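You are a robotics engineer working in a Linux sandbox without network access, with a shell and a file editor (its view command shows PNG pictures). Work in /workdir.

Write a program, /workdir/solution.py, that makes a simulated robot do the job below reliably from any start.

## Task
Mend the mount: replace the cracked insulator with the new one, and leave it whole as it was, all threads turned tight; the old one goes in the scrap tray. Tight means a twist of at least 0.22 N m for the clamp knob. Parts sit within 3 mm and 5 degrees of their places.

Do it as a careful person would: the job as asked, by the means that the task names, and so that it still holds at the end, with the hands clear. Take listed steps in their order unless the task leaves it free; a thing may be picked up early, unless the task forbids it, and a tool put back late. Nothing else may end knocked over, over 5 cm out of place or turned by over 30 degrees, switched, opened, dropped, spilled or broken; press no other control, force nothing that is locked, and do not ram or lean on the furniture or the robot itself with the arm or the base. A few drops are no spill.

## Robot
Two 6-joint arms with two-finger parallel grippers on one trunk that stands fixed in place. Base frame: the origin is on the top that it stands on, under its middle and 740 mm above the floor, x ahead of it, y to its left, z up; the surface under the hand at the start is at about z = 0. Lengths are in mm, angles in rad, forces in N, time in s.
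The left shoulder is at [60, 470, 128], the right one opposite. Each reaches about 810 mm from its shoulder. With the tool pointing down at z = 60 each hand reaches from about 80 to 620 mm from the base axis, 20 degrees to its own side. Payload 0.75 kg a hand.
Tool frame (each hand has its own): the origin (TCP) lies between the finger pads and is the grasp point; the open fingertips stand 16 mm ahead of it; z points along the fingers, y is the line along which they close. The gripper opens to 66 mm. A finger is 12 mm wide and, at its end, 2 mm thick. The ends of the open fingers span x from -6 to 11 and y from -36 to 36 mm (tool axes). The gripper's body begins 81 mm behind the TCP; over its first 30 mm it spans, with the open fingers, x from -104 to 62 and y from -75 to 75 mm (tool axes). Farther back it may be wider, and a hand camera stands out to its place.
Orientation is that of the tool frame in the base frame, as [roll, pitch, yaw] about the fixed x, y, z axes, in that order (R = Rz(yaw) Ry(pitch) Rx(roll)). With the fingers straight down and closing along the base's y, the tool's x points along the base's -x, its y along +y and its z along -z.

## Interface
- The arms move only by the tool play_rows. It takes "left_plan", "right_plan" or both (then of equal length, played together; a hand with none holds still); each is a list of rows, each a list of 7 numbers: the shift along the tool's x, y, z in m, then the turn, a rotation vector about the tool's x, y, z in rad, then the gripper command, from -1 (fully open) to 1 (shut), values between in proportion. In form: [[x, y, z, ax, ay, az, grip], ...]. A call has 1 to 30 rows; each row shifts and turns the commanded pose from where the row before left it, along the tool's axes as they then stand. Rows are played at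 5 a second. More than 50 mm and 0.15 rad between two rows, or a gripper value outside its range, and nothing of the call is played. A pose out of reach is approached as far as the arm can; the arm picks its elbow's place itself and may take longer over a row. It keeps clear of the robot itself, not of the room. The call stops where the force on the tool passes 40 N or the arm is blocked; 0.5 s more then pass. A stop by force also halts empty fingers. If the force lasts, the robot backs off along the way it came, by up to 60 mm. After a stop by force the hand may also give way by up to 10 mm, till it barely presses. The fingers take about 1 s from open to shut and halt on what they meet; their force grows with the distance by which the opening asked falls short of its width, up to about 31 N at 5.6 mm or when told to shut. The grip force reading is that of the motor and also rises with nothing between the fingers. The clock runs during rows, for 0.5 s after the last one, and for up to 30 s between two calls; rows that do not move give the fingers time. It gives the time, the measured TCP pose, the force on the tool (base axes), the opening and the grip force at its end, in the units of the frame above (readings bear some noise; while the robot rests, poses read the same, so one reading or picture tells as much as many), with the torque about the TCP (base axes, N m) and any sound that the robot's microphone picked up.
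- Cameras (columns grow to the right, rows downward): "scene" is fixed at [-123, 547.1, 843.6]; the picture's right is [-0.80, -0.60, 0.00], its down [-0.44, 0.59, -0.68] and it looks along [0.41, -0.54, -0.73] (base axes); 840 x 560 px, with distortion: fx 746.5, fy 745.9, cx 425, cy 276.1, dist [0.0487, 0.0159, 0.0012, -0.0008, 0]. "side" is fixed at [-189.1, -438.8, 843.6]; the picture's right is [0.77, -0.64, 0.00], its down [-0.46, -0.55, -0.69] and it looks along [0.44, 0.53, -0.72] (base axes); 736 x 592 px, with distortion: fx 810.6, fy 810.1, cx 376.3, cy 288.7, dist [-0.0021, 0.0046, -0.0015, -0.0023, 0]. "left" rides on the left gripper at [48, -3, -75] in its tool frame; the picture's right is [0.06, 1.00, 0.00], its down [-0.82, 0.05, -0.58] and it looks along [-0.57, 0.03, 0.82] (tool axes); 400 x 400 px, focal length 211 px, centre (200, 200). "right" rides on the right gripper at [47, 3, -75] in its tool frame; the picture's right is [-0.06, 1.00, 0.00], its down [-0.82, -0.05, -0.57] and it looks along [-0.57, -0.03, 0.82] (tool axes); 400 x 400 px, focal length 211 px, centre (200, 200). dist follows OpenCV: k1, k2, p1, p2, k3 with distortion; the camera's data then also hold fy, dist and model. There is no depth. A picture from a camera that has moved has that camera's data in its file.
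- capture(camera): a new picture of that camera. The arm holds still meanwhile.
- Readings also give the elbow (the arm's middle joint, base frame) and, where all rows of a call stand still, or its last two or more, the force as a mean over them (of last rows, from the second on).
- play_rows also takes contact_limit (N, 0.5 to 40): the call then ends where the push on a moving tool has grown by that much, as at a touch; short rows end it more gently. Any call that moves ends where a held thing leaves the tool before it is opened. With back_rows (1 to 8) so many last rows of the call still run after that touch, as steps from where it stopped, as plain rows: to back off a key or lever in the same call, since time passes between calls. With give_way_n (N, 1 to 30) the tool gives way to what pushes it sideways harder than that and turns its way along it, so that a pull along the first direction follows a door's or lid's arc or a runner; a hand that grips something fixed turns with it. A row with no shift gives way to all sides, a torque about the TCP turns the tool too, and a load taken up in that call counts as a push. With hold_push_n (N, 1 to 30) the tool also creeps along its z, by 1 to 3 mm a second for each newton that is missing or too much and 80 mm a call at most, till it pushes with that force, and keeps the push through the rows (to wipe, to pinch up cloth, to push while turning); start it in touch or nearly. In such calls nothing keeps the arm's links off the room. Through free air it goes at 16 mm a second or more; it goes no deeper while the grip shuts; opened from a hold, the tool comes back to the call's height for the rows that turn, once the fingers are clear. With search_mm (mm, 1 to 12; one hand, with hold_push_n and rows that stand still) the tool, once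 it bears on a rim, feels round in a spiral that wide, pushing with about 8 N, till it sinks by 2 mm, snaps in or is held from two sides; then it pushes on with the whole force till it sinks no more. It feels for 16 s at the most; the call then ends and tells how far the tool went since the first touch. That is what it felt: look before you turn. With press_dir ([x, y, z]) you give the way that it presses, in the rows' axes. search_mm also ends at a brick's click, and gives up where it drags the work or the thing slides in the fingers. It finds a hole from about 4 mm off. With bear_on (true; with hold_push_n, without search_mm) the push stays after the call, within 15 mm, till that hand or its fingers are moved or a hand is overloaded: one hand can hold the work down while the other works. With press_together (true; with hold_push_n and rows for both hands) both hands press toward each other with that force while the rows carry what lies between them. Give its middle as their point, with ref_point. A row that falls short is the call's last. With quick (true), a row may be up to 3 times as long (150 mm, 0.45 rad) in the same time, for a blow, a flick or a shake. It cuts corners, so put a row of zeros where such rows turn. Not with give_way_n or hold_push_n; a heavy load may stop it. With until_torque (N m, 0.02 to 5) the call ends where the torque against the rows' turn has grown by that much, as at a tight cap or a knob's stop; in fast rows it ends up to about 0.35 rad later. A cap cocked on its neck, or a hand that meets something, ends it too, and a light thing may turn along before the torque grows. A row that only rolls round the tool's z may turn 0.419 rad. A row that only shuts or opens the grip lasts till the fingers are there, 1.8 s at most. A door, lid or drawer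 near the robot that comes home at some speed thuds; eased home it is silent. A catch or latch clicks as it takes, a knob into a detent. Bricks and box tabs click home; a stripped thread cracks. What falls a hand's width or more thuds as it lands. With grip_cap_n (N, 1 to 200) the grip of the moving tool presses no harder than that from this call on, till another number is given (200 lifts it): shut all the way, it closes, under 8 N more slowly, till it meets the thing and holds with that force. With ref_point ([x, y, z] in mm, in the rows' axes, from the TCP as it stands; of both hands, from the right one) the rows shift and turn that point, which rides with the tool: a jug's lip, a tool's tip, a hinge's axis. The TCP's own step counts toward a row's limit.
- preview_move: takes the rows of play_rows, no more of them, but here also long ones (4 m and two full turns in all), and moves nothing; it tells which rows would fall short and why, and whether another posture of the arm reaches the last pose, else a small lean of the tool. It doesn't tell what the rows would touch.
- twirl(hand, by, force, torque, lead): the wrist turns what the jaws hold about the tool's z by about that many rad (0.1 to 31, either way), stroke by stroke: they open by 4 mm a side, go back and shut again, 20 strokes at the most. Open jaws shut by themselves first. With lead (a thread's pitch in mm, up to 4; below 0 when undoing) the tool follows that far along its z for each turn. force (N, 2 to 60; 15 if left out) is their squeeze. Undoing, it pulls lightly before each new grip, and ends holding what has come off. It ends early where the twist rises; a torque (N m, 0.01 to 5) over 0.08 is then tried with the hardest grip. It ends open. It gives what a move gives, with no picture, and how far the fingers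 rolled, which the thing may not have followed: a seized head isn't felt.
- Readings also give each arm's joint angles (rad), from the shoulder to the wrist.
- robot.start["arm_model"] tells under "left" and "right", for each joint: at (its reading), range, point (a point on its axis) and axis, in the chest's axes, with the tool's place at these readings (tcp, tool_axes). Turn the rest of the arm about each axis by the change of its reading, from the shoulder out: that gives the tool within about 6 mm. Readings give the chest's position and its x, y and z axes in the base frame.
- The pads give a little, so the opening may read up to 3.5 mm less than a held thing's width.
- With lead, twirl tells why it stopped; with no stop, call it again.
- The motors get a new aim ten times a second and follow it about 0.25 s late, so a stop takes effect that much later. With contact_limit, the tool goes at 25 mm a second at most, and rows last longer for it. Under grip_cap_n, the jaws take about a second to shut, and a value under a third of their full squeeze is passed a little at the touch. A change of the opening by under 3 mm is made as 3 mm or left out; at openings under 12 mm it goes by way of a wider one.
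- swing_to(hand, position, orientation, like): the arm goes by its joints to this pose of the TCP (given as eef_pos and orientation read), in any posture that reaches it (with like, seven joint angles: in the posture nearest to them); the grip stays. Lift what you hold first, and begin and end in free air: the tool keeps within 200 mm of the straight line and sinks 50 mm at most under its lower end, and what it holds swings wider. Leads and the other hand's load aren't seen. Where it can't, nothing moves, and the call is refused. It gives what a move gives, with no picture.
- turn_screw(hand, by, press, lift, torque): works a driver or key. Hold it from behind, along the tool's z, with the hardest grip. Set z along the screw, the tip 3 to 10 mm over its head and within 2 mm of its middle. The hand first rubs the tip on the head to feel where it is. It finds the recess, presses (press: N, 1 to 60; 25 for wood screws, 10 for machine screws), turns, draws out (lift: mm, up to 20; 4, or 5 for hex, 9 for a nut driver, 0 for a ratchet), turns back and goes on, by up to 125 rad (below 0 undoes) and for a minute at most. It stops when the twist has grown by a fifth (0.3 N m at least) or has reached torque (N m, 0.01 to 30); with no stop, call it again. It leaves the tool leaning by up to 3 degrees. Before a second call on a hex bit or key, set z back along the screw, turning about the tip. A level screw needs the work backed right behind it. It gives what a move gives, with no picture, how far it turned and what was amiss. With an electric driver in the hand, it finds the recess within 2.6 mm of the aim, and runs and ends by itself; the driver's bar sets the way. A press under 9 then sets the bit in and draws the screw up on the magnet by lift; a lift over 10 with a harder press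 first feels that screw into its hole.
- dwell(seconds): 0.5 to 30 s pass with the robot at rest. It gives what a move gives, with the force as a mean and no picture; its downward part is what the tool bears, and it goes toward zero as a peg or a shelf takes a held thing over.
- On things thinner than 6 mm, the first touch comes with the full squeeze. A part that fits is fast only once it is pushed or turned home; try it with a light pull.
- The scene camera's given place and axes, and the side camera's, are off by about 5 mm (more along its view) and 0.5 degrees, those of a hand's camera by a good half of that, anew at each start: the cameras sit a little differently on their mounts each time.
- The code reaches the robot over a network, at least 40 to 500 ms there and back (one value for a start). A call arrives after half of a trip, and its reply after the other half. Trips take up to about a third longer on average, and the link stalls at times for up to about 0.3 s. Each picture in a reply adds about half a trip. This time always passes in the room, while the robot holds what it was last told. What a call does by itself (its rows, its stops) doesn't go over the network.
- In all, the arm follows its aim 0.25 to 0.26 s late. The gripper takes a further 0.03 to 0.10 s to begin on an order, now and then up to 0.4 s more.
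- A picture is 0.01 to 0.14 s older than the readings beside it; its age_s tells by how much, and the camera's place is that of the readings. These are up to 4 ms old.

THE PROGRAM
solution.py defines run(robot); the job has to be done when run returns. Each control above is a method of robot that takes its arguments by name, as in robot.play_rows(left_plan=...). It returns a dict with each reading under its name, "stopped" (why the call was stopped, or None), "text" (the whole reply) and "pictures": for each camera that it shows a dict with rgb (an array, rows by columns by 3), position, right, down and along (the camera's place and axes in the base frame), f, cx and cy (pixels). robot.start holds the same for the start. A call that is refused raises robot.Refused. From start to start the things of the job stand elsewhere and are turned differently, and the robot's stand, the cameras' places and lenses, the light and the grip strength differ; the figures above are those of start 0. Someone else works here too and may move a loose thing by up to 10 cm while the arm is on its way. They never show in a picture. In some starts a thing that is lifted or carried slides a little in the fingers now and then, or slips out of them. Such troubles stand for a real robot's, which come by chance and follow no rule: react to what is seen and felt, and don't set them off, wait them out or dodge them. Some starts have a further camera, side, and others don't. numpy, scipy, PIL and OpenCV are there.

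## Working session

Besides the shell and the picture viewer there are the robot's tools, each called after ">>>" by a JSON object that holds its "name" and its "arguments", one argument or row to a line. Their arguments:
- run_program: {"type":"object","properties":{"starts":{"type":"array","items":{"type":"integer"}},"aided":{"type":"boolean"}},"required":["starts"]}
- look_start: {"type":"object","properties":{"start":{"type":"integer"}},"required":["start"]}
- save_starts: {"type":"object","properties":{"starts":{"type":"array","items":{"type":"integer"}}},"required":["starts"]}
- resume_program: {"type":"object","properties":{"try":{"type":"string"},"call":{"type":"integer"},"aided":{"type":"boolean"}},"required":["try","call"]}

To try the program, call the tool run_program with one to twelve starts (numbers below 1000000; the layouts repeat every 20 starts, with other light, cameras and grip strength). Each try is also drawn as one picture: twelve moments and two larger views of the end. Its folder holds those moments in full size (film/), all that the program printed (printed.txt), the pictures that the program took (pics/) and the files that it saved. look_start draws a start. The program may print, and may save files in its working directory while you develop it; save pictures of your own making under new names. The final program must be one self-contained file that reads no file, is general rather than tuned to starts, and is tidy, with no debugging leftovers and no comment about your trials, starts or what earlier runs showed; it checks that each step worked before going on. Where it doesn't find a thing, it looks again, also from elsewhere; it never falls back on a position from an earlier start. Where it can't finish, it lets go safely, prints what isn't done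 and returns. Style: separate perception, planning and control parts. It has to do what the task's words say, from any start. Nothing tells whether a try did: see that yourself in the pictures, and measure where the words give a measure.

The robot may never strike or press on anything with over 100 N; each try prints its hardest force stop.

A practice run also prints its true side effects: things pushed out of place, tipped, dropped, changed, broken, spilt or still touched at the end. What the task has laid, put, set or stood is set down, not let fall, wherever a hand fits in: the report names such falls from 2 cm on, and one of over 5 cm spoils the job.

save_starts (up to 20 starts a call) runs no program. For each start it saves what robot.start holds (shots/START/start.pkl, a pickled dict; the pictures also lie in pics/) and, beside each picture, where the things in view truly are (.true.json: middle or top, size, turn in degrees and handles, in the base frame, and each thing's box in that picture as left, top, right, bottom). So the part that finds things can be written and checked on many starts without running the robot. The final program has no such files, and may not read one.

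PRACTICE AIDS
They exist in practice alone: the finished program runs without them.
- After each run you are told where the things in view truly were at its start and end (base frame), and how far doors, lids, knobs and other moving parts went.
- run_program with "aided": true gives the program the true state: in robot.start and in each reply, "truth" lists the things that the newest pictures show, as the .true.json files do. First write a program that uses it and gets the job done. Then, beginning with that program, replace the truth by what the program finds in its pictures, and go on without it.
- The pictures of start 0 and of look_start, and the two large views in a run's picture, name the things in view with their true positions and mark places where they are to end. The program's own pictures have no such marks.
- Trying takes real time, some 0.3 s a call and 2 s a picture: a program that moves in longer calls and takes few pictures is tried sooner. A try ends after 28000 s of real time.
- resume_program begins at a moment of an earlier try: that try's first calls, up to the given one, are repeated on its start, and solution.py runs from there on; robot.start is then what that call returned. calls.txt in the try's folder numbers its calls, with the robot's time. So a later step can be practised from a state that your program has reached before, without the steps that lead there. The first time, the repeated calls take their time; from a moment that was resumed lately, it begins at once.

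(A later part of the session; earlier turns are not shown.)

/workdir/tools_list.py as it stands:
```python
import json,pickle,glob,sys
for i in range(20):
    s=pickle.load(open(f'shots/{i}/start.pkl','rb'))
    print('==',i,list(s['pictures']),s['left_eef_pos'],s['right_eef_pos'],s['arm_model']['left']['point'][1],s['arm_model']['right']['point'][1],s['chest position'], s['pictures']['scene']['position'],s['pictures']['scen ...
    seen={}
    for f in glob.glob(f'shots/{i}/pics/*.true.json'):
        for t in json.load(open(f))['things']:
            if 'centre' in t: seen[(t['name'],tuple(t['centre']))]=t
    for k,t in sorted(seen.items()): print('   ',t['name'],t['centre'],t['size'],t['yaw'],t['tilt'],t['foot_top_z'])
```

View /workdir/v/sc0.png

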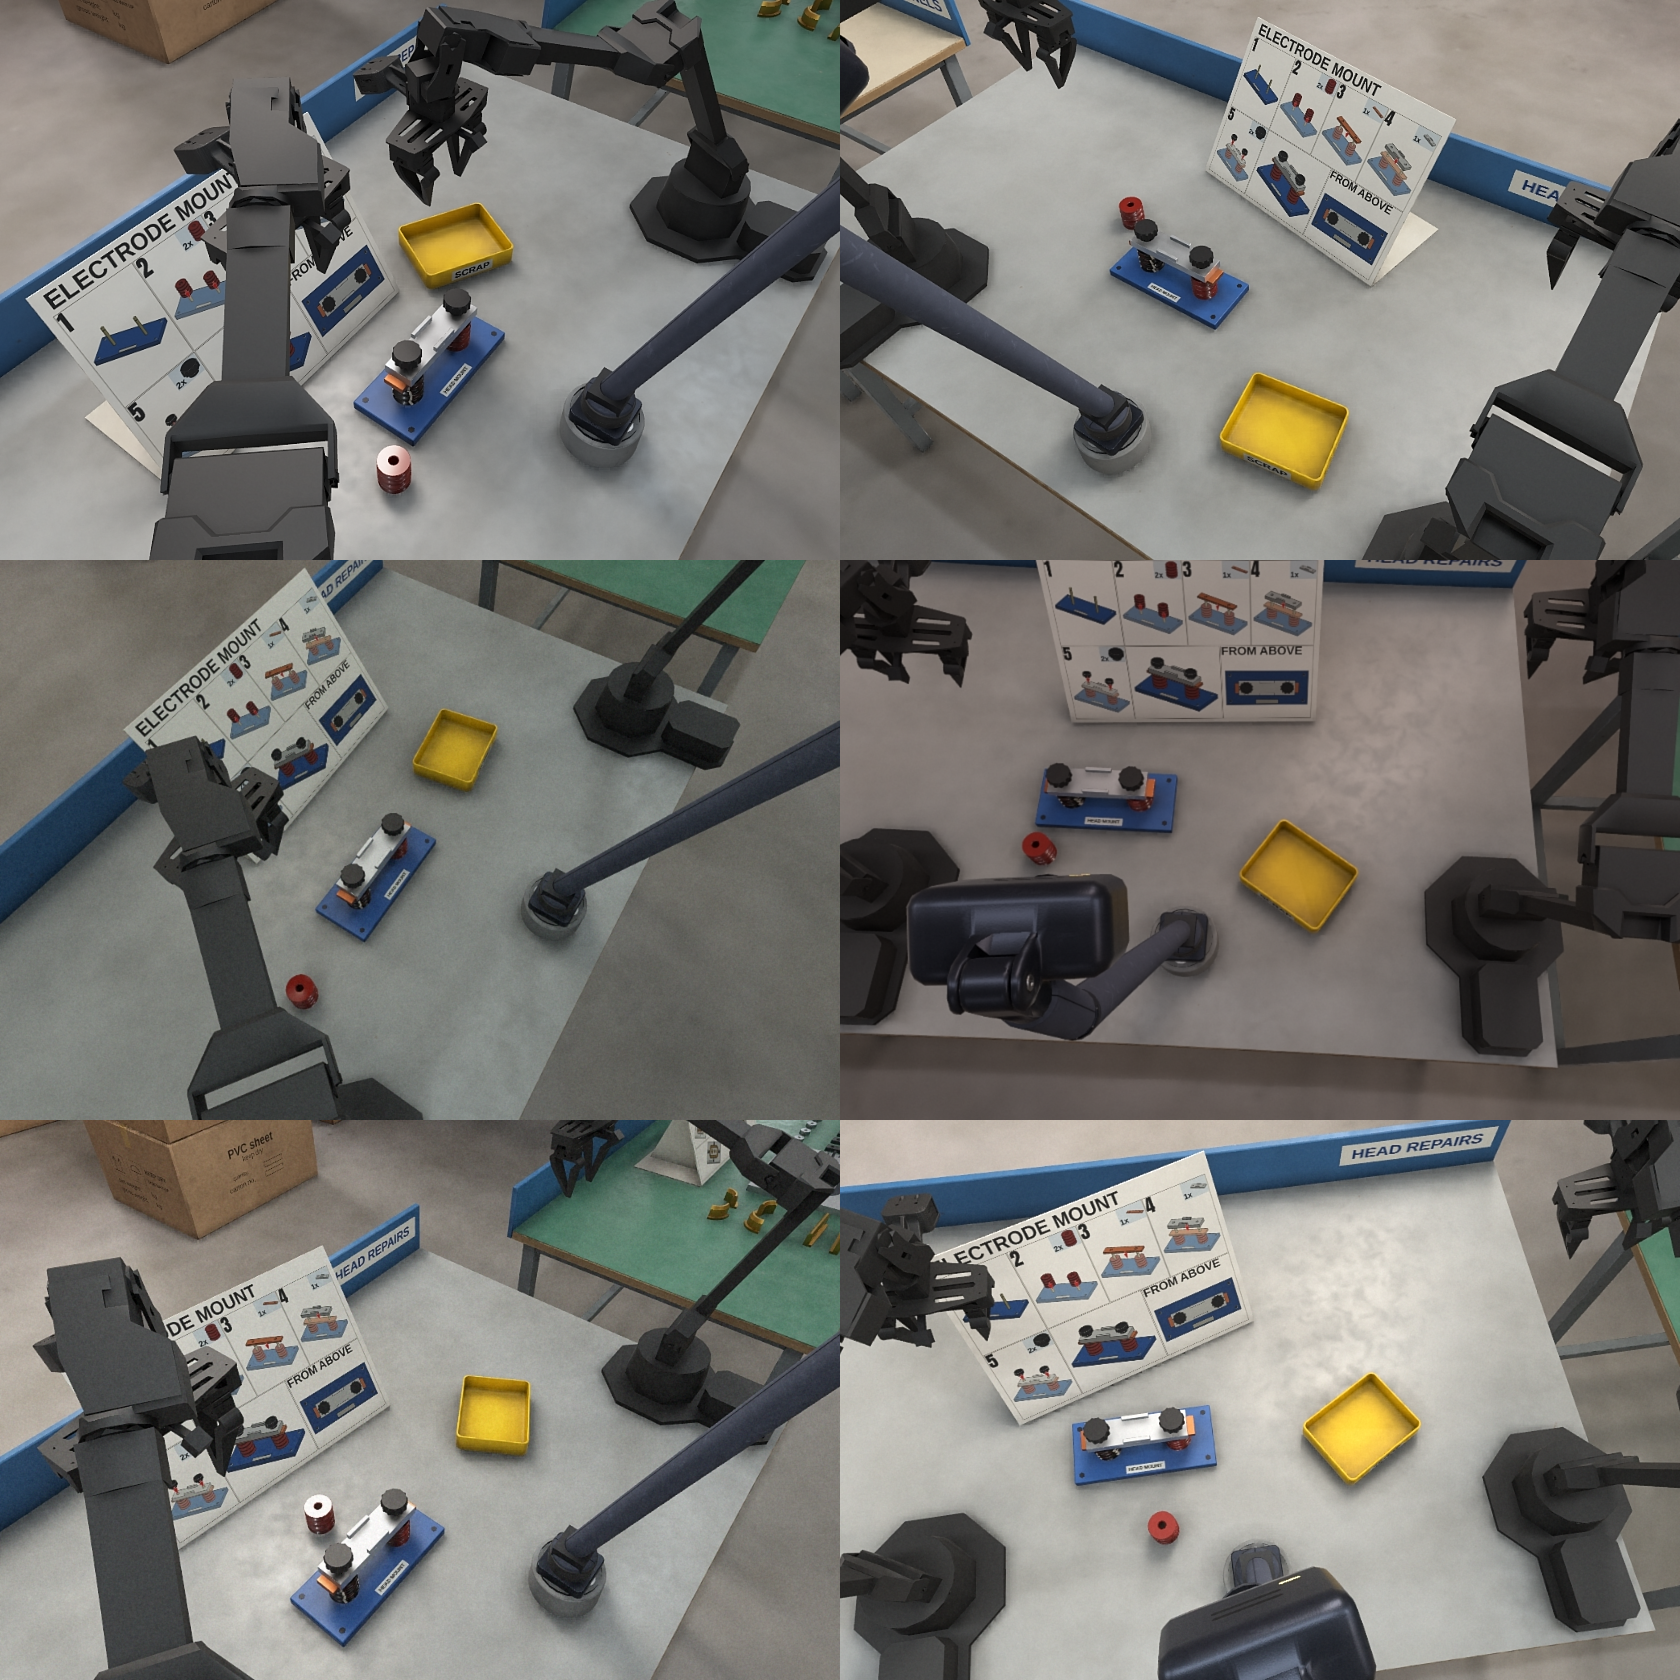

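View /workdir/v/sc1.png

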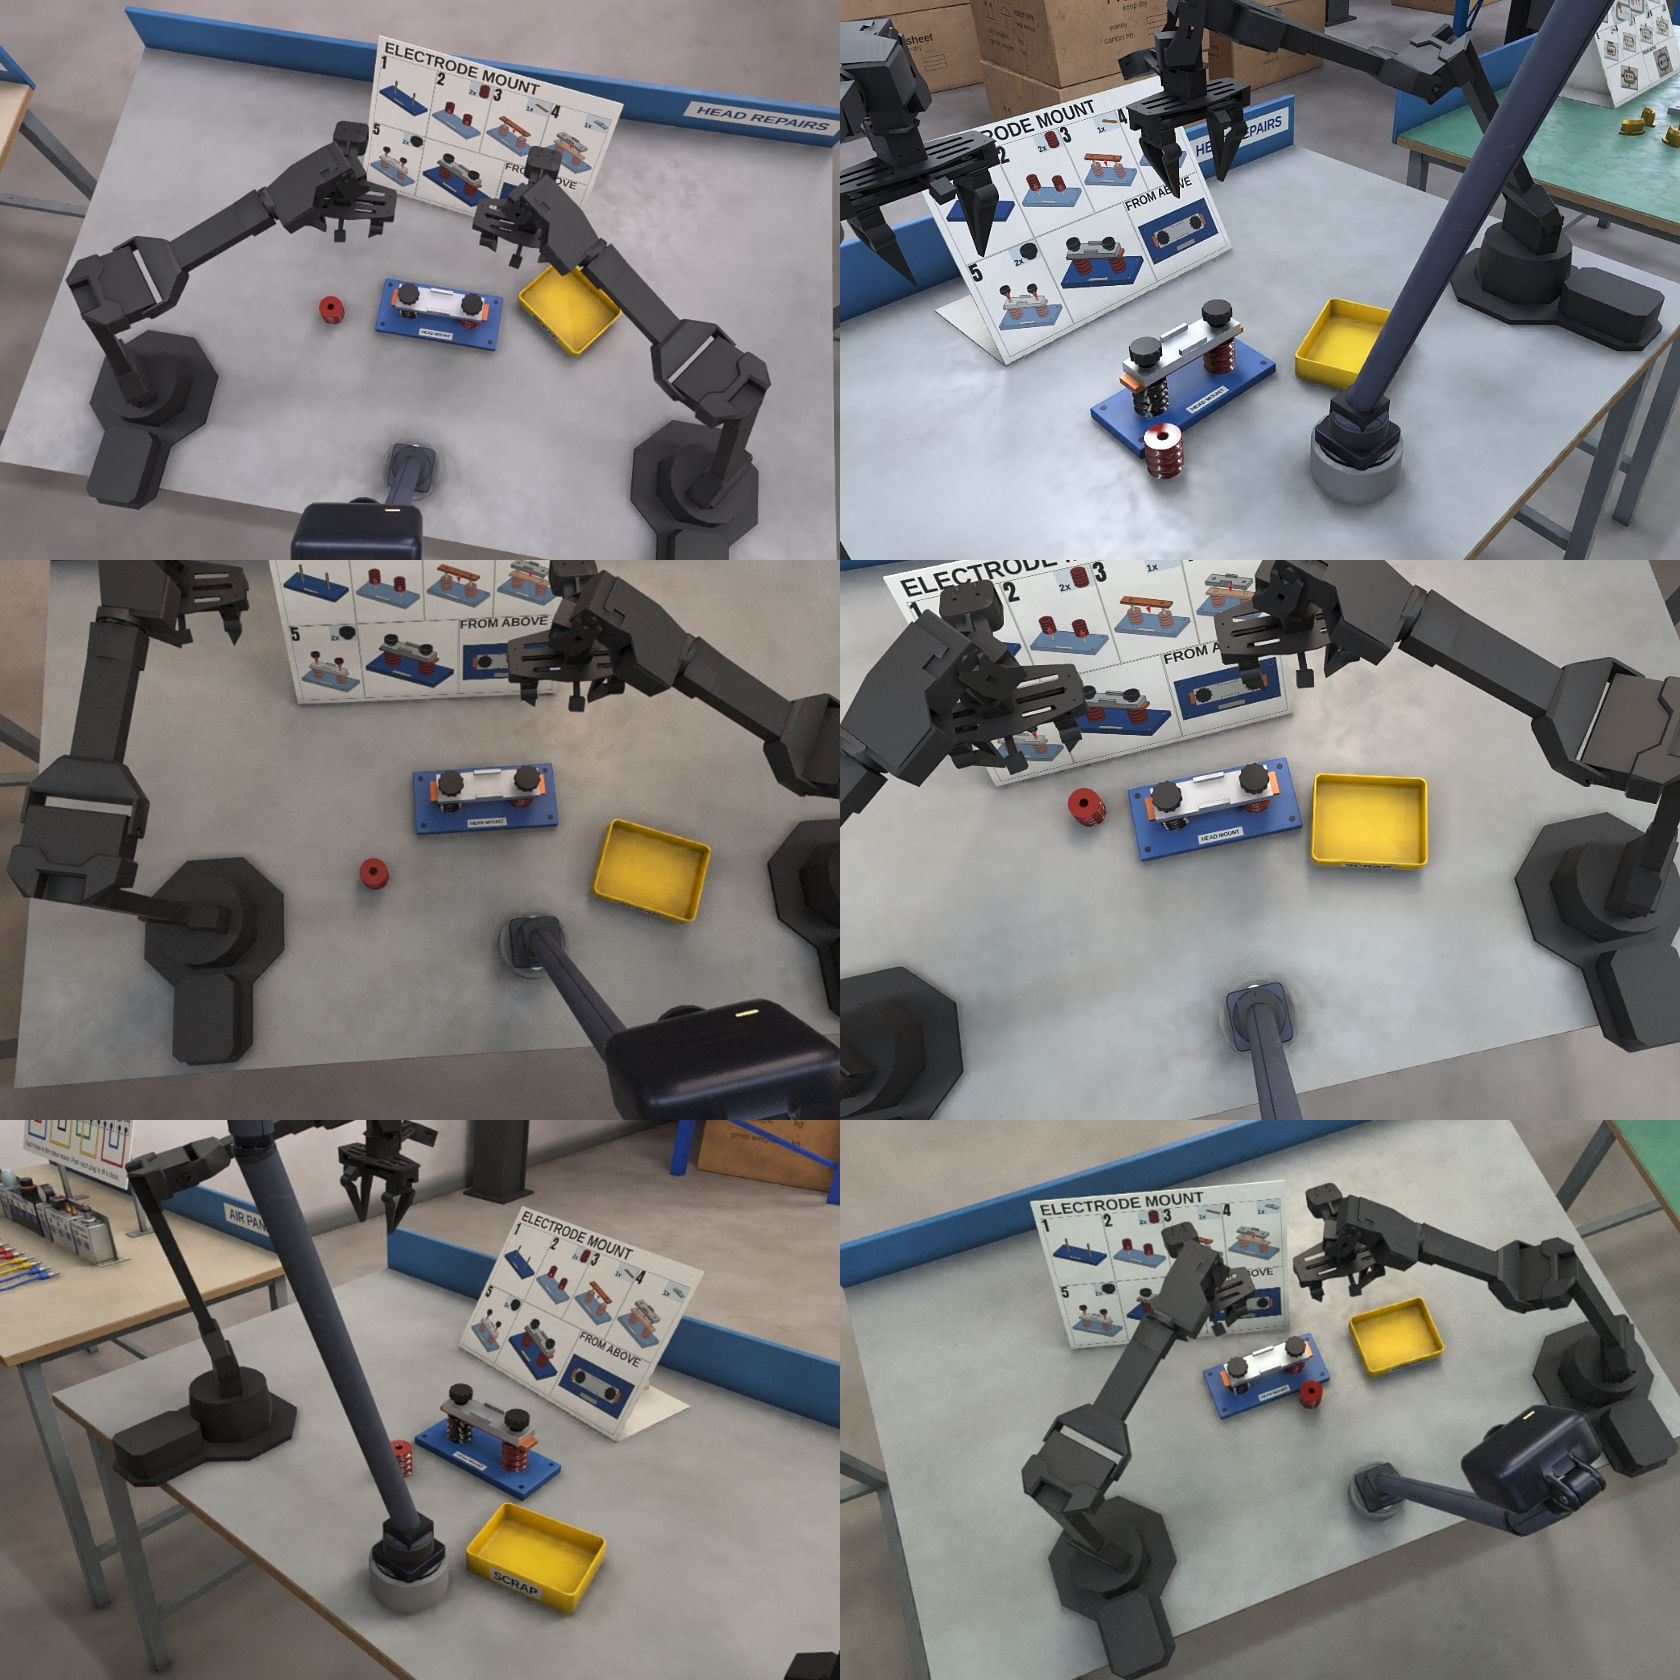

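View /workdir/v/sc2.png

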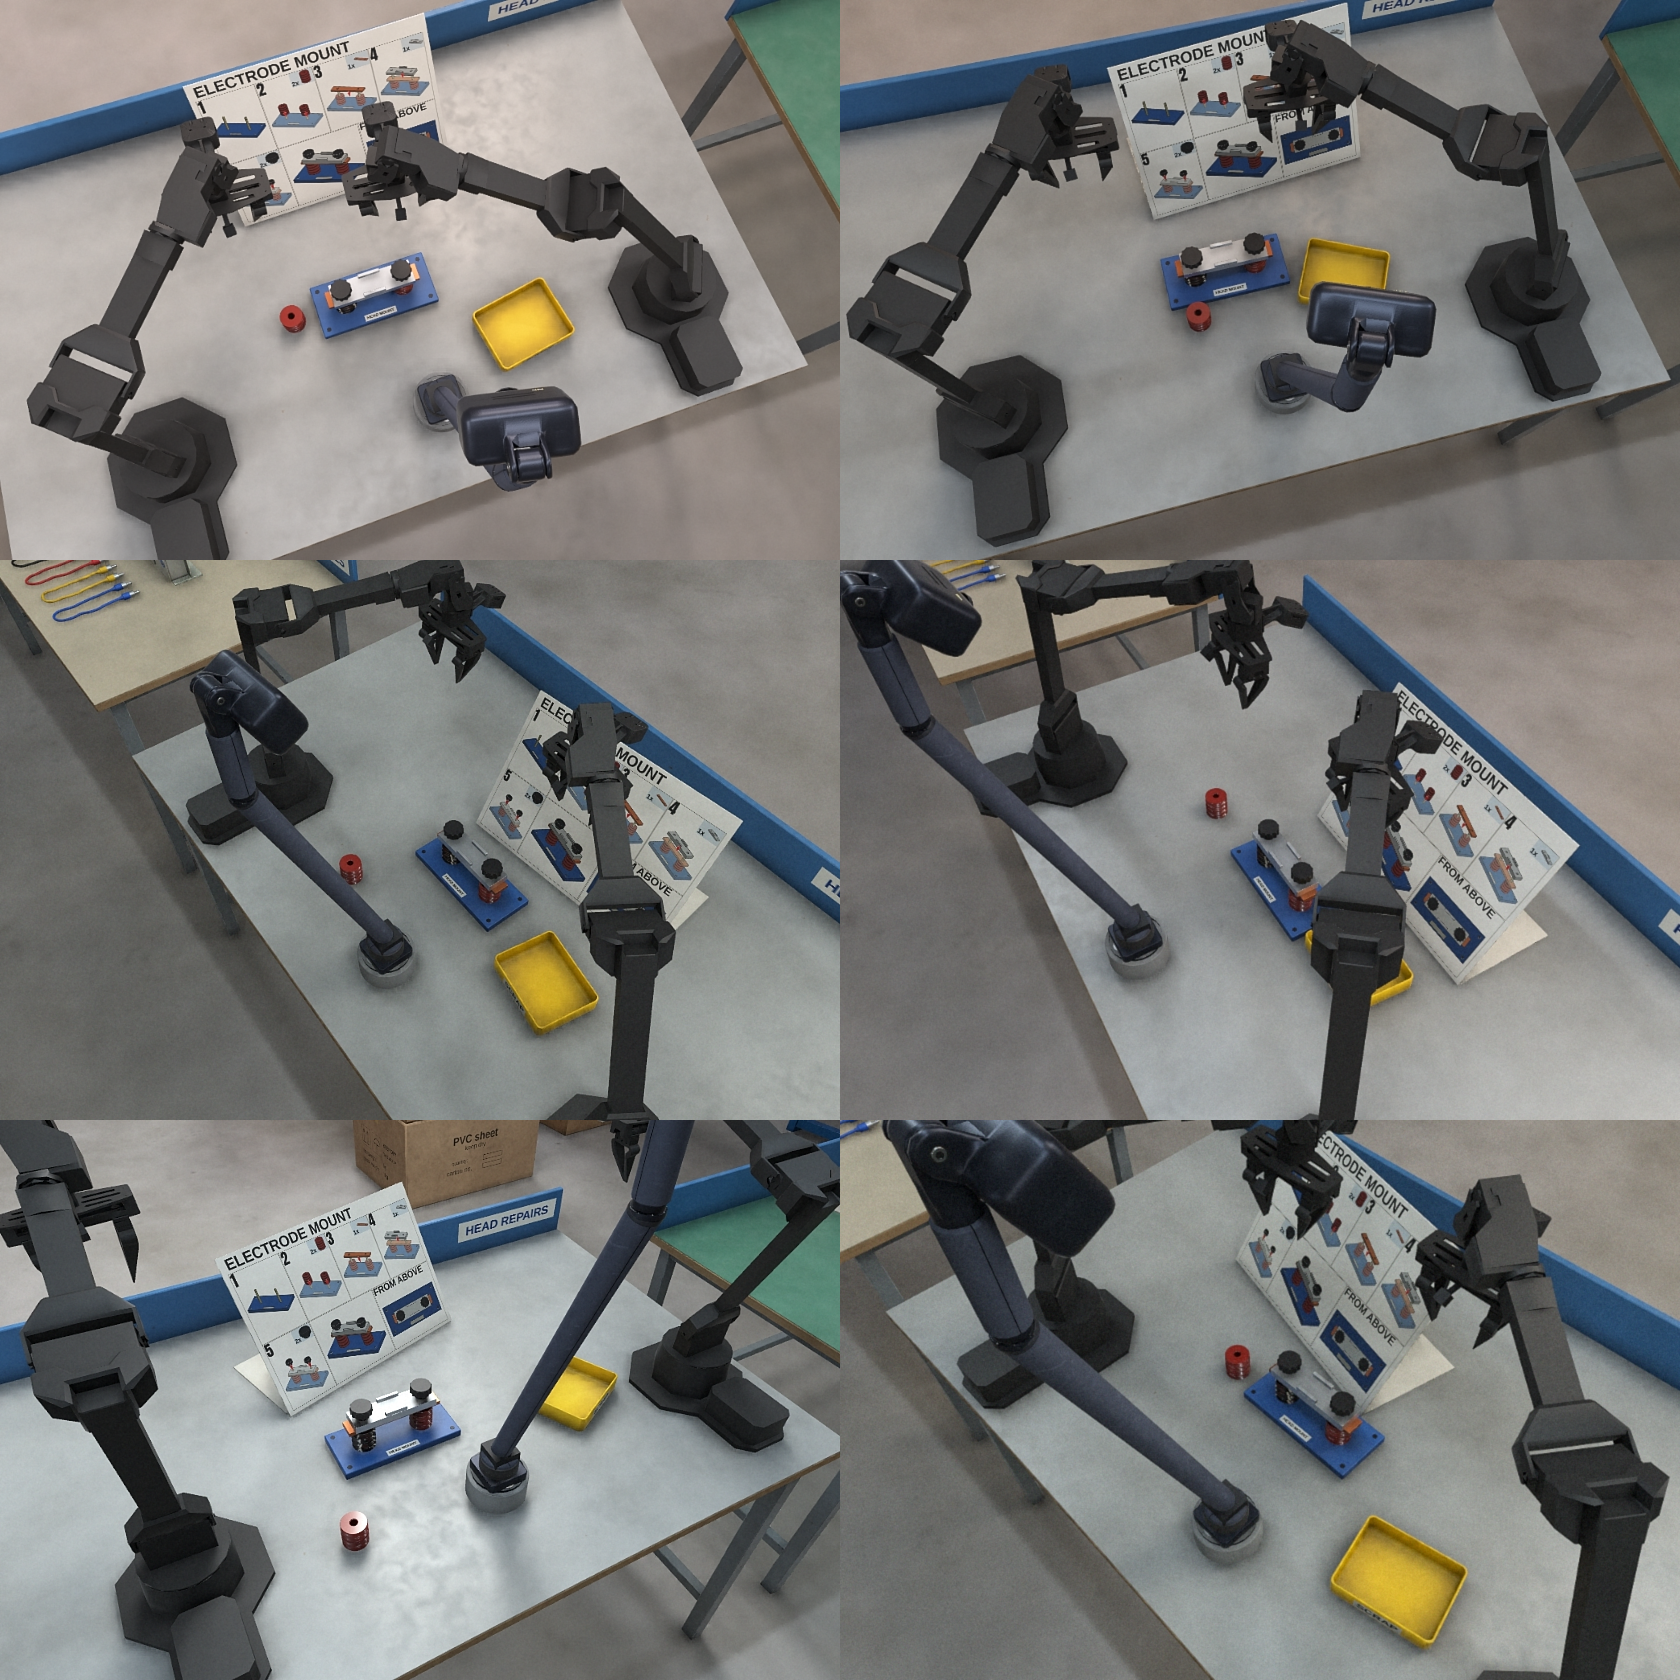

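```bash
cd /workdir; python3 -c "
from PIL import Image
W=Image.new('RGB',(1600,1300))
im=Image.open('shots/7/pics/000_scene.png').crop((240,280,450,490)).resize((800,800),Image.LANCZOS); W.paste(im,(0,0))
im=Image.open('shots/9/pics/000_scene.png').crop((210,170,480,320)).resize((800,444),Image.LANCZOS); W.paste(im,(800,0))
im=Image.open('shots/9/pics/000_scene.png').crop((130,0,480,190)).resize((800,434),Image.LANCZOS); W.paste(im,(800,450))
im=Image.open('shots/3/pics/000_scene.png').crop((190,0,490,170)).resize((880,500),Image.LANCZOS); W.paste(im,(0,800))
im=Image.open('shots/7/pics/000_scene.png').crop((120,100,400,350)).resize((470,410),Image.LANCZOS); W.paste(im,(900,890))
W.save('v/z.png')
"
```

```text
(no output)
```

View /workdir/v/z.png

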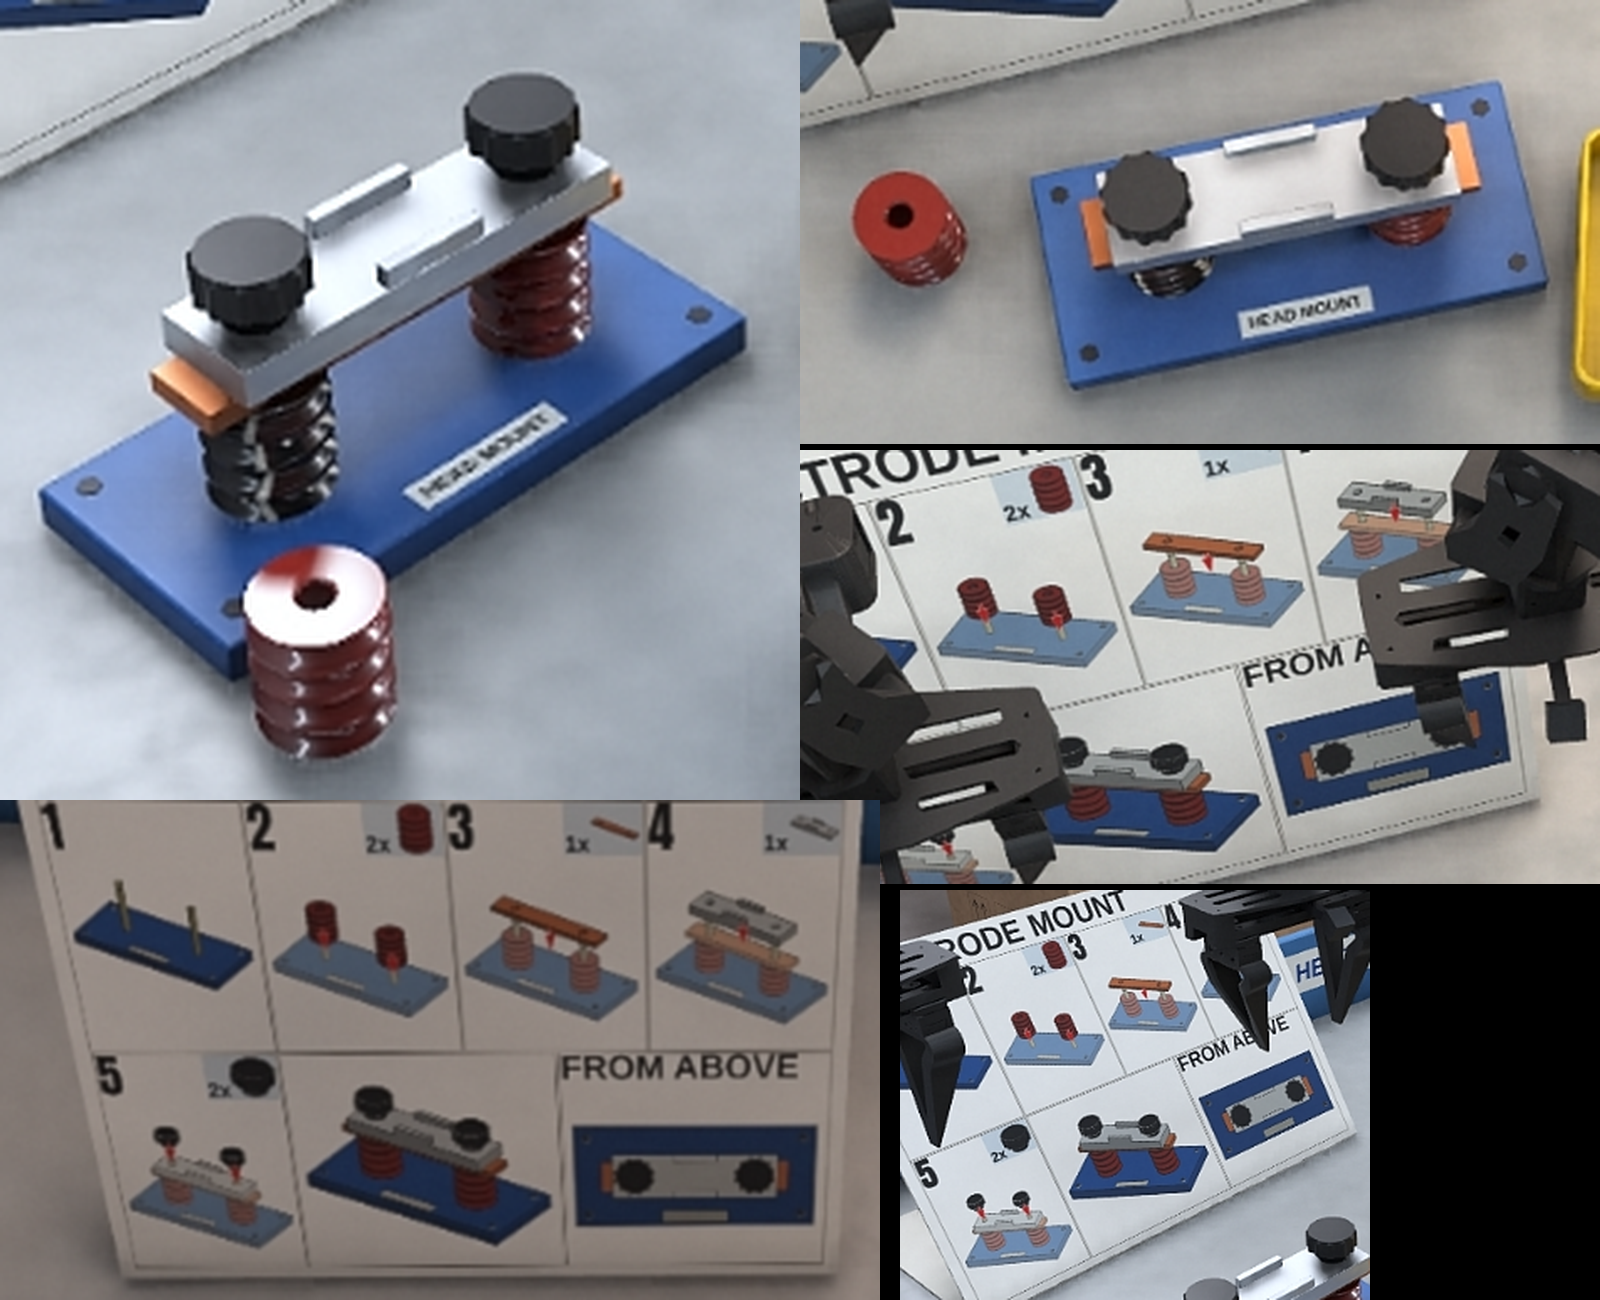

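```bash
cd /workdir; cat > solution.py <<'E'
import numpy as np, os, time, pickle
from scipy.spatial.transform import Rotation as Rot
def pose(r,h):
    T=np.eye(4); T[:3,:3]=Rot.from_euler('xyz',r[h+'_orientation']).as_matrix(); T[:3,3]=r[h+'_eef_pos']; return T
def show(tag,r,h='left'):
    print(tag,r['time'],r[h+'_eef_pos'],r[h+'_orientation'],r[h+'_wrist_force'],r[h+'_width'],r['stopped'],list(r.get('pictures',{})))
def run(robot):
    print(os.getcwd(), os.listdir('.'), os.path.exists('/workdir/tools_list.py'), [a for a in dir(robot) if not a.startswith('_')])
    r=robot.start; show('start',r)
    t=time.time()
    r=robot.play_rows(left_plan=[[0,0,0,0,0,0,-1]]*2); show('still',r); print(r['text']); print([k for k in r]); print(time.time()-t)
    for i in range(3):
        r=robot.play_rows(left_plan=[[0,0,0,0,0,0,-1]]*2); show('still',r)
    r=robot.play_rows(left_plan=[[0.01,0,0,0,0,0,-1]]*4); show('x40',r)
    for i in range(2):
        r=robot.play_rows(left_plan=[[0,0,0,0,0,0,-1]]*2); show('still',r)
    for i in range(6):
        r=robot.play_rows(left_plan=[[-0.001,0,0,0,0,0,-1]]); show('x-1',r)
    for i in range(6):
        r=robot.play_rows(left_plan=[[0,0.001,0,0,0,0,-1]]); show('y1',r)
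    for i in range(6):
        r=robot.play_rows(left_plan=[[0,-0.001,0,0,0,0,-1]]); show('y-1',r)
    for i in range(6):
        r=robot.play_rows(left_plan=[[0,0,0.001,0,0,0,-1]]); show('z1',r)
    for i in range(6):
        r=robot.play_rows(left_plan=[[0,0,-0.001,0,0,0,-1]]); show('z-1',r)
    t=time.time()
    r=robot.capture(camera='left'); print(r['text'],[k for k in r],time.time()-t)
    r=robot.preview_move(left_plan=[[0,-0.3,0,0,0,0,-1]]); print(r['text'],[k for k in r])
    r=robot.dwell(seconds=1); print(r['text'])
E
```

```text
(no output)
```

>>> {"name": "run_program", "arguments": {
  "starts": [6],
  "aided": true
}}

```text
start 6: the program ran to its end; ended at 32 s after 40 calls; force stops 0; side effects: none; picture: runs/002_start6/film.png
truly, at the start (base frame, mm): insulator middle [250.0, 192.0, 23.0], turned -78.0 degrees; insulator middle [280.0, -55.0, 38.0], turned -90.0 degrees; copper feed bar middle [280.0, 0.0, 64.0], turned -90.0 degrees; electrode holder middle [280.0, 0.0, 79.0], turned -90.0 degrees; clamp knob middle [280.0, 55.0, 94.0], turned -90.0 degrees; clamp knob middle [280.0, -55.0, 94.0], turned -90.0 degrees; cracked insulator middle [280.0, 55.0, 38.0], turned -90.0 degrees; scrap tray top [332.0, -228.0, 4.0], turned -128.0 degrees; scrap tray middle [332.0, -228.0, 18.0], turned -128.0 degrees; leaflet middle [582.0, -28.0, 133.0], turned -99.0 degrees
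truly, at the end (base frame, mm): insulator middle [250.0, 192.0, 23.0], turned -78.0 degrees; insulator middle [280.0, -55.0, 38.0], turned -90.0 degrees; copper feed bar middle [280.0, 0.0, 64.0], turned -90.0 degrees; electrode holder middle [280.0, 0.0, 79.0], turned -90.0 degrees; clamp knob middle [280.0, 55.0, 94.0], turned -90.0 degrees; clamp knob middle [280.0, -55.0, 94.0], turned -90.0 degrees; cracked insulator middle [280.0, 55.0, 38.0], turned -90.0 degrees; scrap tray top [332.0, -228.0, 4.0], turned -128.0 degrees; scrap tray middle [332.0, -228.0, 18.0], turned -128.0 degrees; leaflet middle [582.0, -28.0, 133.0], turned -99.0 degrees
4] 66.1 None []
y-1 18.1 [287.6, 154.2, 250.4] [3.119, -0.018, 3.14] [2.6, -3.7, -0.2] 66.1 None []
y-1 18.9 [287.3, 153.9, 250.5] [3.119, -0.018, 3.138] [1.3, -0.9, -2.3] 66.1 None []
y-1 19.6 [286.3, 153.6, 250.6] [3.121, -0.017, 3.138] [-1.0, 2.1, -5.5] 66.1 None []
y-1 20.4 [286.2, 153.5, 250.8] [3.121, -0.015, 3.138] [-1.4, 2.3, -3.7] 66.1 None []
y-1 21.2 [286.0, 152.9, 251.5] [3.123, -0.015, 3.138] [-2.6, 5.1, -6.4] 66.1 None []
z1 21.9 [286.0, 152.7, 251.7] [3.122, -0.014, 3.138] [0.3, -0.1, -0.1] 66.1 None []
z1 22.7 [286.2, 152.2, 251.9] [3.126, -0.012, 3.138] [2.4, -2.2, 0.4] 66.1 None []
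z1 23.5 [286.1, 152.2, 251.9] [3.126, -0.012, 3.138] [1.6, -1.8, 2.1] 66.1 None []
z1 24.2 [286.3, 151.7, 251.9] [3.127, -0.01, 3.138] [1.8, -3.1, 2.3] 66.1 None []
z1 25.0 [286.7, 151.2, 251.6] [3.131, -0.009, 3.138] [5.2, -5.3, 5.7] 66.1 None []
z1 26.0 [286.6, 151.3, 249.5] [3.129, -0.01, 3.138] [4.9, -6.8, 5.5] 66.1 None []
z-1 26.8 [286.6, 151.4, 249.4] [3.129, -0.01, 3.138] [5.1, -6.4, 4.6] 66.1 None []
z-1 27.5 [286.5, 151.4, 249.3] [3.129, -0.01, 3.138] [0.7, 0.0, -0.8] 66.1 None []
z-1 28.3 [286.3, 151.6, 249.4] [3.127, -0.012, 3.138] [-0.7, 1.1, -3.2] 66.1 None []
z-1 29.1 [286.1, 152.0, 250.0] [3.126, -0.014, 3.138] [-4.1, 6.2, -6.7] 66.1 None []
z-1 29.8 [285.8, 152.1, 251.7] [3.125, -0.012, 3.138] [-3.9, 6.2, -6.3] 66.1 None []
z-1 30.6 [285.8, 152.1, 252.6] [3.125, -0.012, 3.138] [-4.0, 6.4, -6.5] 66.1 None []
taken ['stopped', 'text', 'taken', 'truth', 'pictures'] 0.33033084869384766
left hand would fall short: row 1 (row 1: the arm is stretched; short by 166.0 mm and 0.0 rad; no clear posture reaches the last pose from here) ['stopped', 'text', 'left hand would fall short', 'truth', 'pictures']
time: 32.3
left_eef_pos: [285.9, 151.9, 253.1]
left_orientation: [3.127, -0.012, 3.138]
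left_wrist_force: [-2.8, 6.1, -6.4]
left_mean force: [-3.92, 5.39, -6.03]
left_torque: [-0.18, -0.1, 0.0]
left_width: 66.1
left_grip_force: 0.0
left_joint angles: [0.953, 0.122, 0.0, 1.333, 0.002, 1.705, 0.948]
left_elbow: [116.1, 392.0, 417.9]
right_eef_pos: [334.3, -119.2, 254.2]
right_orientation: [-3.133, -0.011, -3.14]
right_wrist_force: [0.3, 0.5, -0.1]
right_mean force: [0.37, 0.81, 0.13]
right_torque: [-0.03, -0.04, 0.03]
right_width: 66.1
right_grip_force: 0.0
right_joint angles: [0.906, 0.333, 0.0, 1.03, 0.003, 1.792, 0.904]
right_elbow: [155.1, -348.1, 392.1]
chest position: [-0.2, -0.0, 128.2]
chest axes: [[1.0, 0.0, 0.0], [0.0, 1.0, 0.0], [0.0, 0.0, 1.0]]
```

```bash
cd /workdir; ls -R runs/002_start6 | head -40; head -c 5000 runs/002_start6/printed.txt; head -8 runs/002_start6/calls.txt
```

```text
runs/002_start6:
calls.txt
film
film.png
pics
printed.txt
solution.py

runs/002_start6/film:
00_0s.png
01_5s.png
02_5s.png
03_10s.png
04_16s.png
05_16s.png
06_21s.png
07_21s.png
08_27s.png
09_32s.png
10_32s.png
11_32s.png

runs/002_start6/pics:
000_left.json
000_left.png
000_right.json
000_right.png
000_scene.json
000_scene.png
000_side.json
000_side.png
043_left.json
043_left.png
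/workdir/runs/002_start6 ['.link', 'solution.py', 'printed.txt', 'pics'] True ['Refused', 'start']
start 0.0 [320.2, 151.5, 255.6] [3.131, -0.009, 3.14] [-0.5, -1.0, 0.6] 66.1 None ['scene', 'right', 'left', 'side']
still 1.0 [320.2, 151.5, 255.7] [3.131, -0.009, 3.14] [-0.9, 1.0, -2.4] 66.1 None []
time: 1.0
left_eef_pos: [320.2, 151.5, 255.7]
left_orientation: [3.131, -0.009, 3.14]
left_wrist_force: [-0.9, 1.0, -2.4]
left_mean force: [-1.29, 1.18, -1.62]
left_torque: [-0.07, -0.08, 0.06]
left_width: 66.1
left_grip_force: 0.2
left_joint angles: [0.885, 0.197, 0.0, 1.223, 0.002, 1.735, 0.883]
left_elbow: [133.7, 379.1, 410.9]
right_eef_pos: [334.2, -118.9, 254.7]
right_orientation: [-3.131, -0.009, -3.14]
right_wrist_force: [4.0, 4.8, 5.3]
right_mean force: [4.02, 5.01, 4.24]
right_torque: [-0.2, 0.08, 0.0]
right_width: 66.1
right_grip_force: 0.1
right_joint angles: [0.908, 0.335, 0.0, 1.025, 0.002, 1.796, 0.904]
right_elbow: [155.1, -348.1, 392.1]
left joints allow a turn about the tool's z of: [3.84, -2.094]
chest position: [-0.2, -0.0, 128.2]
chest axes: [[1.0, 0.0, 0.0], [0.0, 1.0, 0.0], [0.0, 0.0, 1.0]]
['stopped', 'text', 'time', 'left_eef_pos', 'left_orientation', 'left_wrist_force', 'left_mean force', 'left_torque', 'left_width', 'left_grip_force', 'left_joint angles', 'left_elbow', 'right_eef_pos', 'right_orientation', 'right_wrist_force', 'right_mean force', 'right_torque', 'right_width', 'right_grip_force', 'right_joint angles', 'right_elbow', "left joints allow a turn about the tool's z of", 'chest position', 'chest axes', 'truth', 'pictures']
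0.5151054859161377
still 2.0 [320.3, 151.5, 255.7] [3.133, -0.009, 3.14] [-1.5, 1.3, -1.8] 66.1 None []
still 2.9 [320.3, 151.6, 255.8] [3.133, -0.009, 3.14] [-0.9, 1.9, -2.1] 66.1 None []
still 4.0 [320.3, 151.6, 255.8] [3.133, -0.009, 3.14] [-1.3, 0.9, -1.5] 66.1 None []
x40 5.4 [282.7, 149.7, 251.1] [3.117, -0.017, 3.14] [7.4, -10.4, 6.0] 66.1 None []
still 6.3 [282.4, 149.8, 250.7] [3.117, -0.017, 3.14] [7.0, -9.8, 5.8] 66.1 None []
still 7.3 [282.3, 149.8, 250.6] [3.117, -0.017, 3.14] [7.3, -9.1, 4.5] 66.1 None []
x-1 8.1 [282.2, 149.9, 250.7] [3.117, -0.017, 3.14] [3.3, -4.4, 0.6] 66.1 None []
x-1 8.8 [282.3, 149.8, 250.7] [3.119, -0.017, 3.14] [6.0, -7.5, 4.1] 66.1 None []
x-1 9.6 [282.4, 149.8, 250.8] [3.119, -0.017, 3.14] [3.1, -3.9, 1.1] 66.1 None []
x-1 10.4 [283.3, 150.4, 251.1] [3.119, -0.016, 3.14] [0.2, -0.4, -1.7] 66.1 None []
x-1 11.2 [284.5, 151.3, 251.2] [3.12, -0.016, 3.14] [-2.8, 2.9, -4.4] 66.1 None []
x-1 12.0 [285.4, 152.0, 251.6] [3.12, -0.016, 3.14] [-2.7, 3.1, -5.1] 66.1 None []
y1 12.7 [285.5, 151.9, 251.9] [3.122, -0.016, 3.14] [-2.5, 3.0, -4.5] 66.1 None []
y1 13.5 [286.1, 152.4, 252.0] [3.122, -0.016, 3.14] [2.6, -4.4, 1.7] 66.1 None []
y1 14.3 [286.4, 152.7, 252.0] [3.122, -0.016, 3.14] [5.0, -7.8, 4.0] 66.1 None []
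y1 15.0 [287.1, 153.3, 251.1] [3.12, -0.016, 3.14] [6.6, -10.6, 6.0] 66.1 None []
y1 15.8 [286.8, 153.8, 250.6] [3.119, -0.018, 3.14] [6.6, -11.3, 5.2] 66.1 None []
y1 16.6 [287.7, 154.1, 250.3] [3.119, -0.018, 3.14] [7.8, -10.4, 6.2] 66.1 None []
y-1 17.3 [287.7, 154.2, 250.3] [3.119, -0.018, 3.14] [3.8, -7.2, 2.4] 66.1 None []
y-1 18.1 [287.6, 154.2, 250.4] [3.119, -0.018, 3.14] [2.6, -3.7, -0.2] 66.1 None []
y-1 18.9 [287.3, 153.9, 250.5] [3.119, -0.018, 3.138] [1.3, -0.9, -2.3] 66.1 None []
y-1 19.6 [286.3, 153.6, 250.6] [3.121, -0.017, 3.138] [-1.0, 2.1, -5.5] 66.1 None []
y-1 20.4 [286.2, 153.5, 250.8] [3.121, -0.015, 3.138] [-1.4, 2.3, -3.7] 66.1 None []
y-1 21.2 [286.0, 152.9, 251.5] [3.123, -0.015, 3.138] [-2.6, 5.1, -6.4] 66.1 None []
z1 21.9 [286.0, 152.7, 251.7] [3.122, -0.014, 3.138] [0.3, -0.1, -0.1] 66.1 None []
z1 22.7 [286.2, 152.2, 251.9] [3.126, -0.012, 3.138] [2.4, -2.2, 0.4] 66.1 None []
z1 23.5 [286.1, 152.2, 251.9] [3.126, -0.012, 3.138] [1.6, -1.8, 2.1] 66.1 None []
z1 24.2 [286.3, 151.7, 251.9] [3.127, -0.01, 3.138] [1.8, -3.1, 2.3] 66.1 None []
z1 25.0 [286.7, 151.2, 251.6] [3.131, -0.009, 3.138] [5.2, -5.3, 5.7] 66.1 None []
z1 26.0 [286.6, 151.3, 249.5] [3.129, -0.01, 3.138] [4.9, -6.8, 5.5] 66.1 None []
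z-1 26.8 [286.6, 151.4, 249.4] [3.129, -0.01, 3.138] [5.1, -6.4, 4.6] 66.1 None []
z-1 27.5 [286.5, 151.4, 249.3] [3.129, -0.01, 3.138] [0.7, 0.0, -0.8] 66.1 None []
z-1 28.3 [286.3, 151.6, 249.4] [3.127, -0.012, 3.138] [-0.7, 1.1, -3.2] 66.1 None []
z-1 29.1 [286.1, 152.0, 250.0] [3.126, -0.014, 3.138] [-4.1, 6.2, -6.7] 66.1 None []
z-1 29.8 [285.8, 152.1, 251.7] [3.125, -0.012, 3.138] [-3.9, 6.2, -6.3] 66.1 None []
z-1 30.6 [285.8, 152.1, 252.6] [3.125, -0.012, 3.138] [-4.0, 6.4, -6.5] 66.1 None []
taken ['stopped', 'text', 'taken', 'truth', 'pictures'] 0.33033084869384766
left hand would fall short: row 1 (row 1: the arm is stretched; short by 166.0 mm and 0.0 rad; no clear posture reaches the last pose from here) ['stopped', 'text', 'left hand would fall short', 'truth', 'pictures']
time: 32.3
left_eef_pos: [285.9, 151.9, 253.1]
left_orientation: [3.127, -0.012, 3.138]
left_wrist_f1 1.0 s play_rows
2 2.0 s play_rows
3 2.9 s play_rows
4 4.0 s play_rows
5 5.4 s play_rows
6 6.3 s play_rows
7 7.3 s play_rows
8 8.1 s play_rows
```

```bash
cd /workdir; mkdir -p dev; cat > dev/lib0.py <<'E'
import numpy as np, pickle
from scipy.spatial.transform import Rotation as Rot
def rv(v): return Rot.from_rotvec(v).as_matrix()
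def lg(R): return Rot.from_matrix(R).as_rotvec()
def mk(R,p):
    T=np.eye(4); T[:3,:3]=R; T[:3,3]=p; return T
def pose(r,h): return mk(Rot.from_euler('xyz',r[h+'_orientation']).as_matrix(),r[h+'_eef_pos'])
DOWN=np.diag([-1.,1,-1])
def down(p,yaw=0,pitch=0): return mk(rv([0,0,yaw])@DOWN@rv([0,pitch,0]),p)
class Chain:
    def __init__(s,start,h):
        m=start['arm_model'][h]; k=[0,1,3,4,5,6]
        s.at=np.array(m['at'])[k]; s.pt=np.array(m['point'])[k]+[0,0,128.]; ax=np.array(m['axis'])[k]; s.ax=ax/np.linalg.norm(ax,axis=1)[:,None]
        s.range=np.array(m['range'])[k]
        u,_,v=np.linalg.svd(np.array(m['tool_axes']).T); s.T0=mk(u@v,np.array(m['tcp'])+[0,0,128.])
    def fk(s,q,full=False):
        T=np.eye(4); A=[];P=[]
        for a,p,d in zip(s.ax,s.pt,q-s.at):
            A.append(T[:3,:3]@a); P.append(T[:3,:3]@p+T[:3,3])
            R=rv(a*d); T=T@mk(R,p-R@p)
        T=T@s.T0
        return (T,np.array(A),np.array(P)) if full else T
    def jac(s,q):
        T,A,P=s.fk(q,True); return T,np.vstack([np.cross(A,T[:3,3]-P).T,A.T])
    def ik(s,G,q):
        q=np.array(q,float)
        for _ in range(40):
            T,J=s.jac(q); e=np.r_[G[:3,3]-T[:3,3],lg(G[:3,:3]@T[:3,:3].T)]
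            if np.abs(e[:3]).max()<1e-3 and np.abs(e[3:]).max()<1e-5: break
            d=np.linalg.lstsq(J,e,rcond=None)[0]; q+=d*min(1,0.3/np.abs(d).max())
        return q
def joints(r,h): return np.array(r[h+'_joint angles'])[[0,1,3,4,5,6]]
class Arm:
    def __init__(s,robot,h,log):
        s.robot=robot; s.h=h; s.r=robot.start; s.cmd=pose(s.r,h); s.grip=-1; s.ch=Chain(robot.start,h) if 'arm_model' in robot.start else None; s.log=log
    def rows(s,G,step=25,ang=0.12):
        D=np.linalg.inv(s.cmd)@G; w=lg(D[:3,:3]); n=int(max(1,np.ceil(np.linalg.norm(D[:3,3])/step),np.ceil(np.linalg.norm(w)/ang)))
        return [[*(rv(w*i/n).T@D[:3,3]/n/1000),*(w/n),s.grip] for i in range(n)]
    def go(s,G,step=25,ang=0.12,still=1,**kw):
        rows=s.rows(G,step,ang)+[[0]*6+[s.grip]]*still
        while rows:
            s.r=s.robot.play_rows(**{s.h+'_plan':[[float(x) for x in r] for r in rows[:30]]},**kw); rows=rows[30:]
            if s.r['stopped']: print('STOPPED',s.r['stopped']); break
        s.cmd=G.copy()
        s.log.append(dict(kind='move',h=s.h,cmd=G.copy(),r={k:v for k,v in s.r.items() if k!='pictures'}))
        return s.r
    def setgrip(s,g,n=4,**kw):
        s.grip=g; s.r=s.robot.play_rows(**{s.h+'_plan':[[0]*6+[g]]*n},**kw); return s.r
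    @property
    def T(s): return pose(s.r,s.h)
    def settle(s,G,n=2):
        for _ in range(n):
            T=s.T; C=s.cmd.copy(); C[:3,3]+=G[:3,3]-T[:3,3]; C[:3,:3]=G[:3,:3]@T[:3,:3].T@C[:3,:3]; s.go(C)
    def snap(s,cam=None,tag=''):
        c=s.robot.capture(camera=cam or s.h); p=c['pictures'][cam or s.h]
        s.log.append(dict(kind='pic',h=s.h,cam=cam or s.h,pic=p,r={k:v for k,v in s.r.items() if k!='pictures'},truth=c.get('truth'),tag=tag)); return p
    def show(s,tag=''):
        r=s.r;h=s.h; print(tag,r['time'],r[h+'_eef_pos'],r[h+'_orientation'],r[h+'_wrist_force'],r[h+'_width'],r[h+'_grip_force'],r['stopped'])
E
cat > solution.py <<'E'
import sys; sys.path.insert(0,'/workdir/dev')
from lib0 import *
def run(robot):
    log=[]
    L=Arm(robot,'left',log); Rr=Arm(robot,'right',log)
    M=np.array([t['centre'] for t in robot.start['truth'] if t['name']=='copper feed bar'][0]); M[2]=0
    try:
        Rr.go(down([250,-380,280]))
        L.go(down(M+[-20,0,200]))
        for yaw,p in [(0,[-20,0,200]),(0,[-20,0,150]),(0,[0,55,150]),(0,[0,-55,150]),(0,[-60,0,130]),(0,[-60,100,130]),(-0.8,[-20,50,160]),(-1.57,[0,100,160]),(-1.57,[0,55,150]),(-1.57,[0,0,150]),(-1.57,[0,0,200]),(-1.57,[0,100,250]),(0.8,[-20,-30,160]),(1.57,[0,-55,160]),(1.57,[0,0,150]),(0,[-60,0,250])]:
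            L.go(down(M+p,yaw),still=2); L.show(); L.snap()
        for g in (-1,-0.5,-0.2,0.1,0.5,1):
            L.setgrip(g); L.show(); L.snap(tag='grip')
        L.setgrip(-1)
        rng=np.random.default_rng(0)
        G=down(M+[0,30,170],-0.5)
        for i in range(60):
            sc=[1,3,10][i%3]
            G=G@mk(rv(rng.normal(size=3)*0.003*sc),rng.normal(size=3)*sc)
            G[:3,3]=0.8*G[:3,3]+0.2*(M+[0,30,170]) if sc==10 else G[:3,3]
            L.go(G,still=i%2*2)
    finally:
        pickle.dump(dict(log=log,start=robot.start),open('log.pkl','wb'))
E
```

```text
(no output)
```

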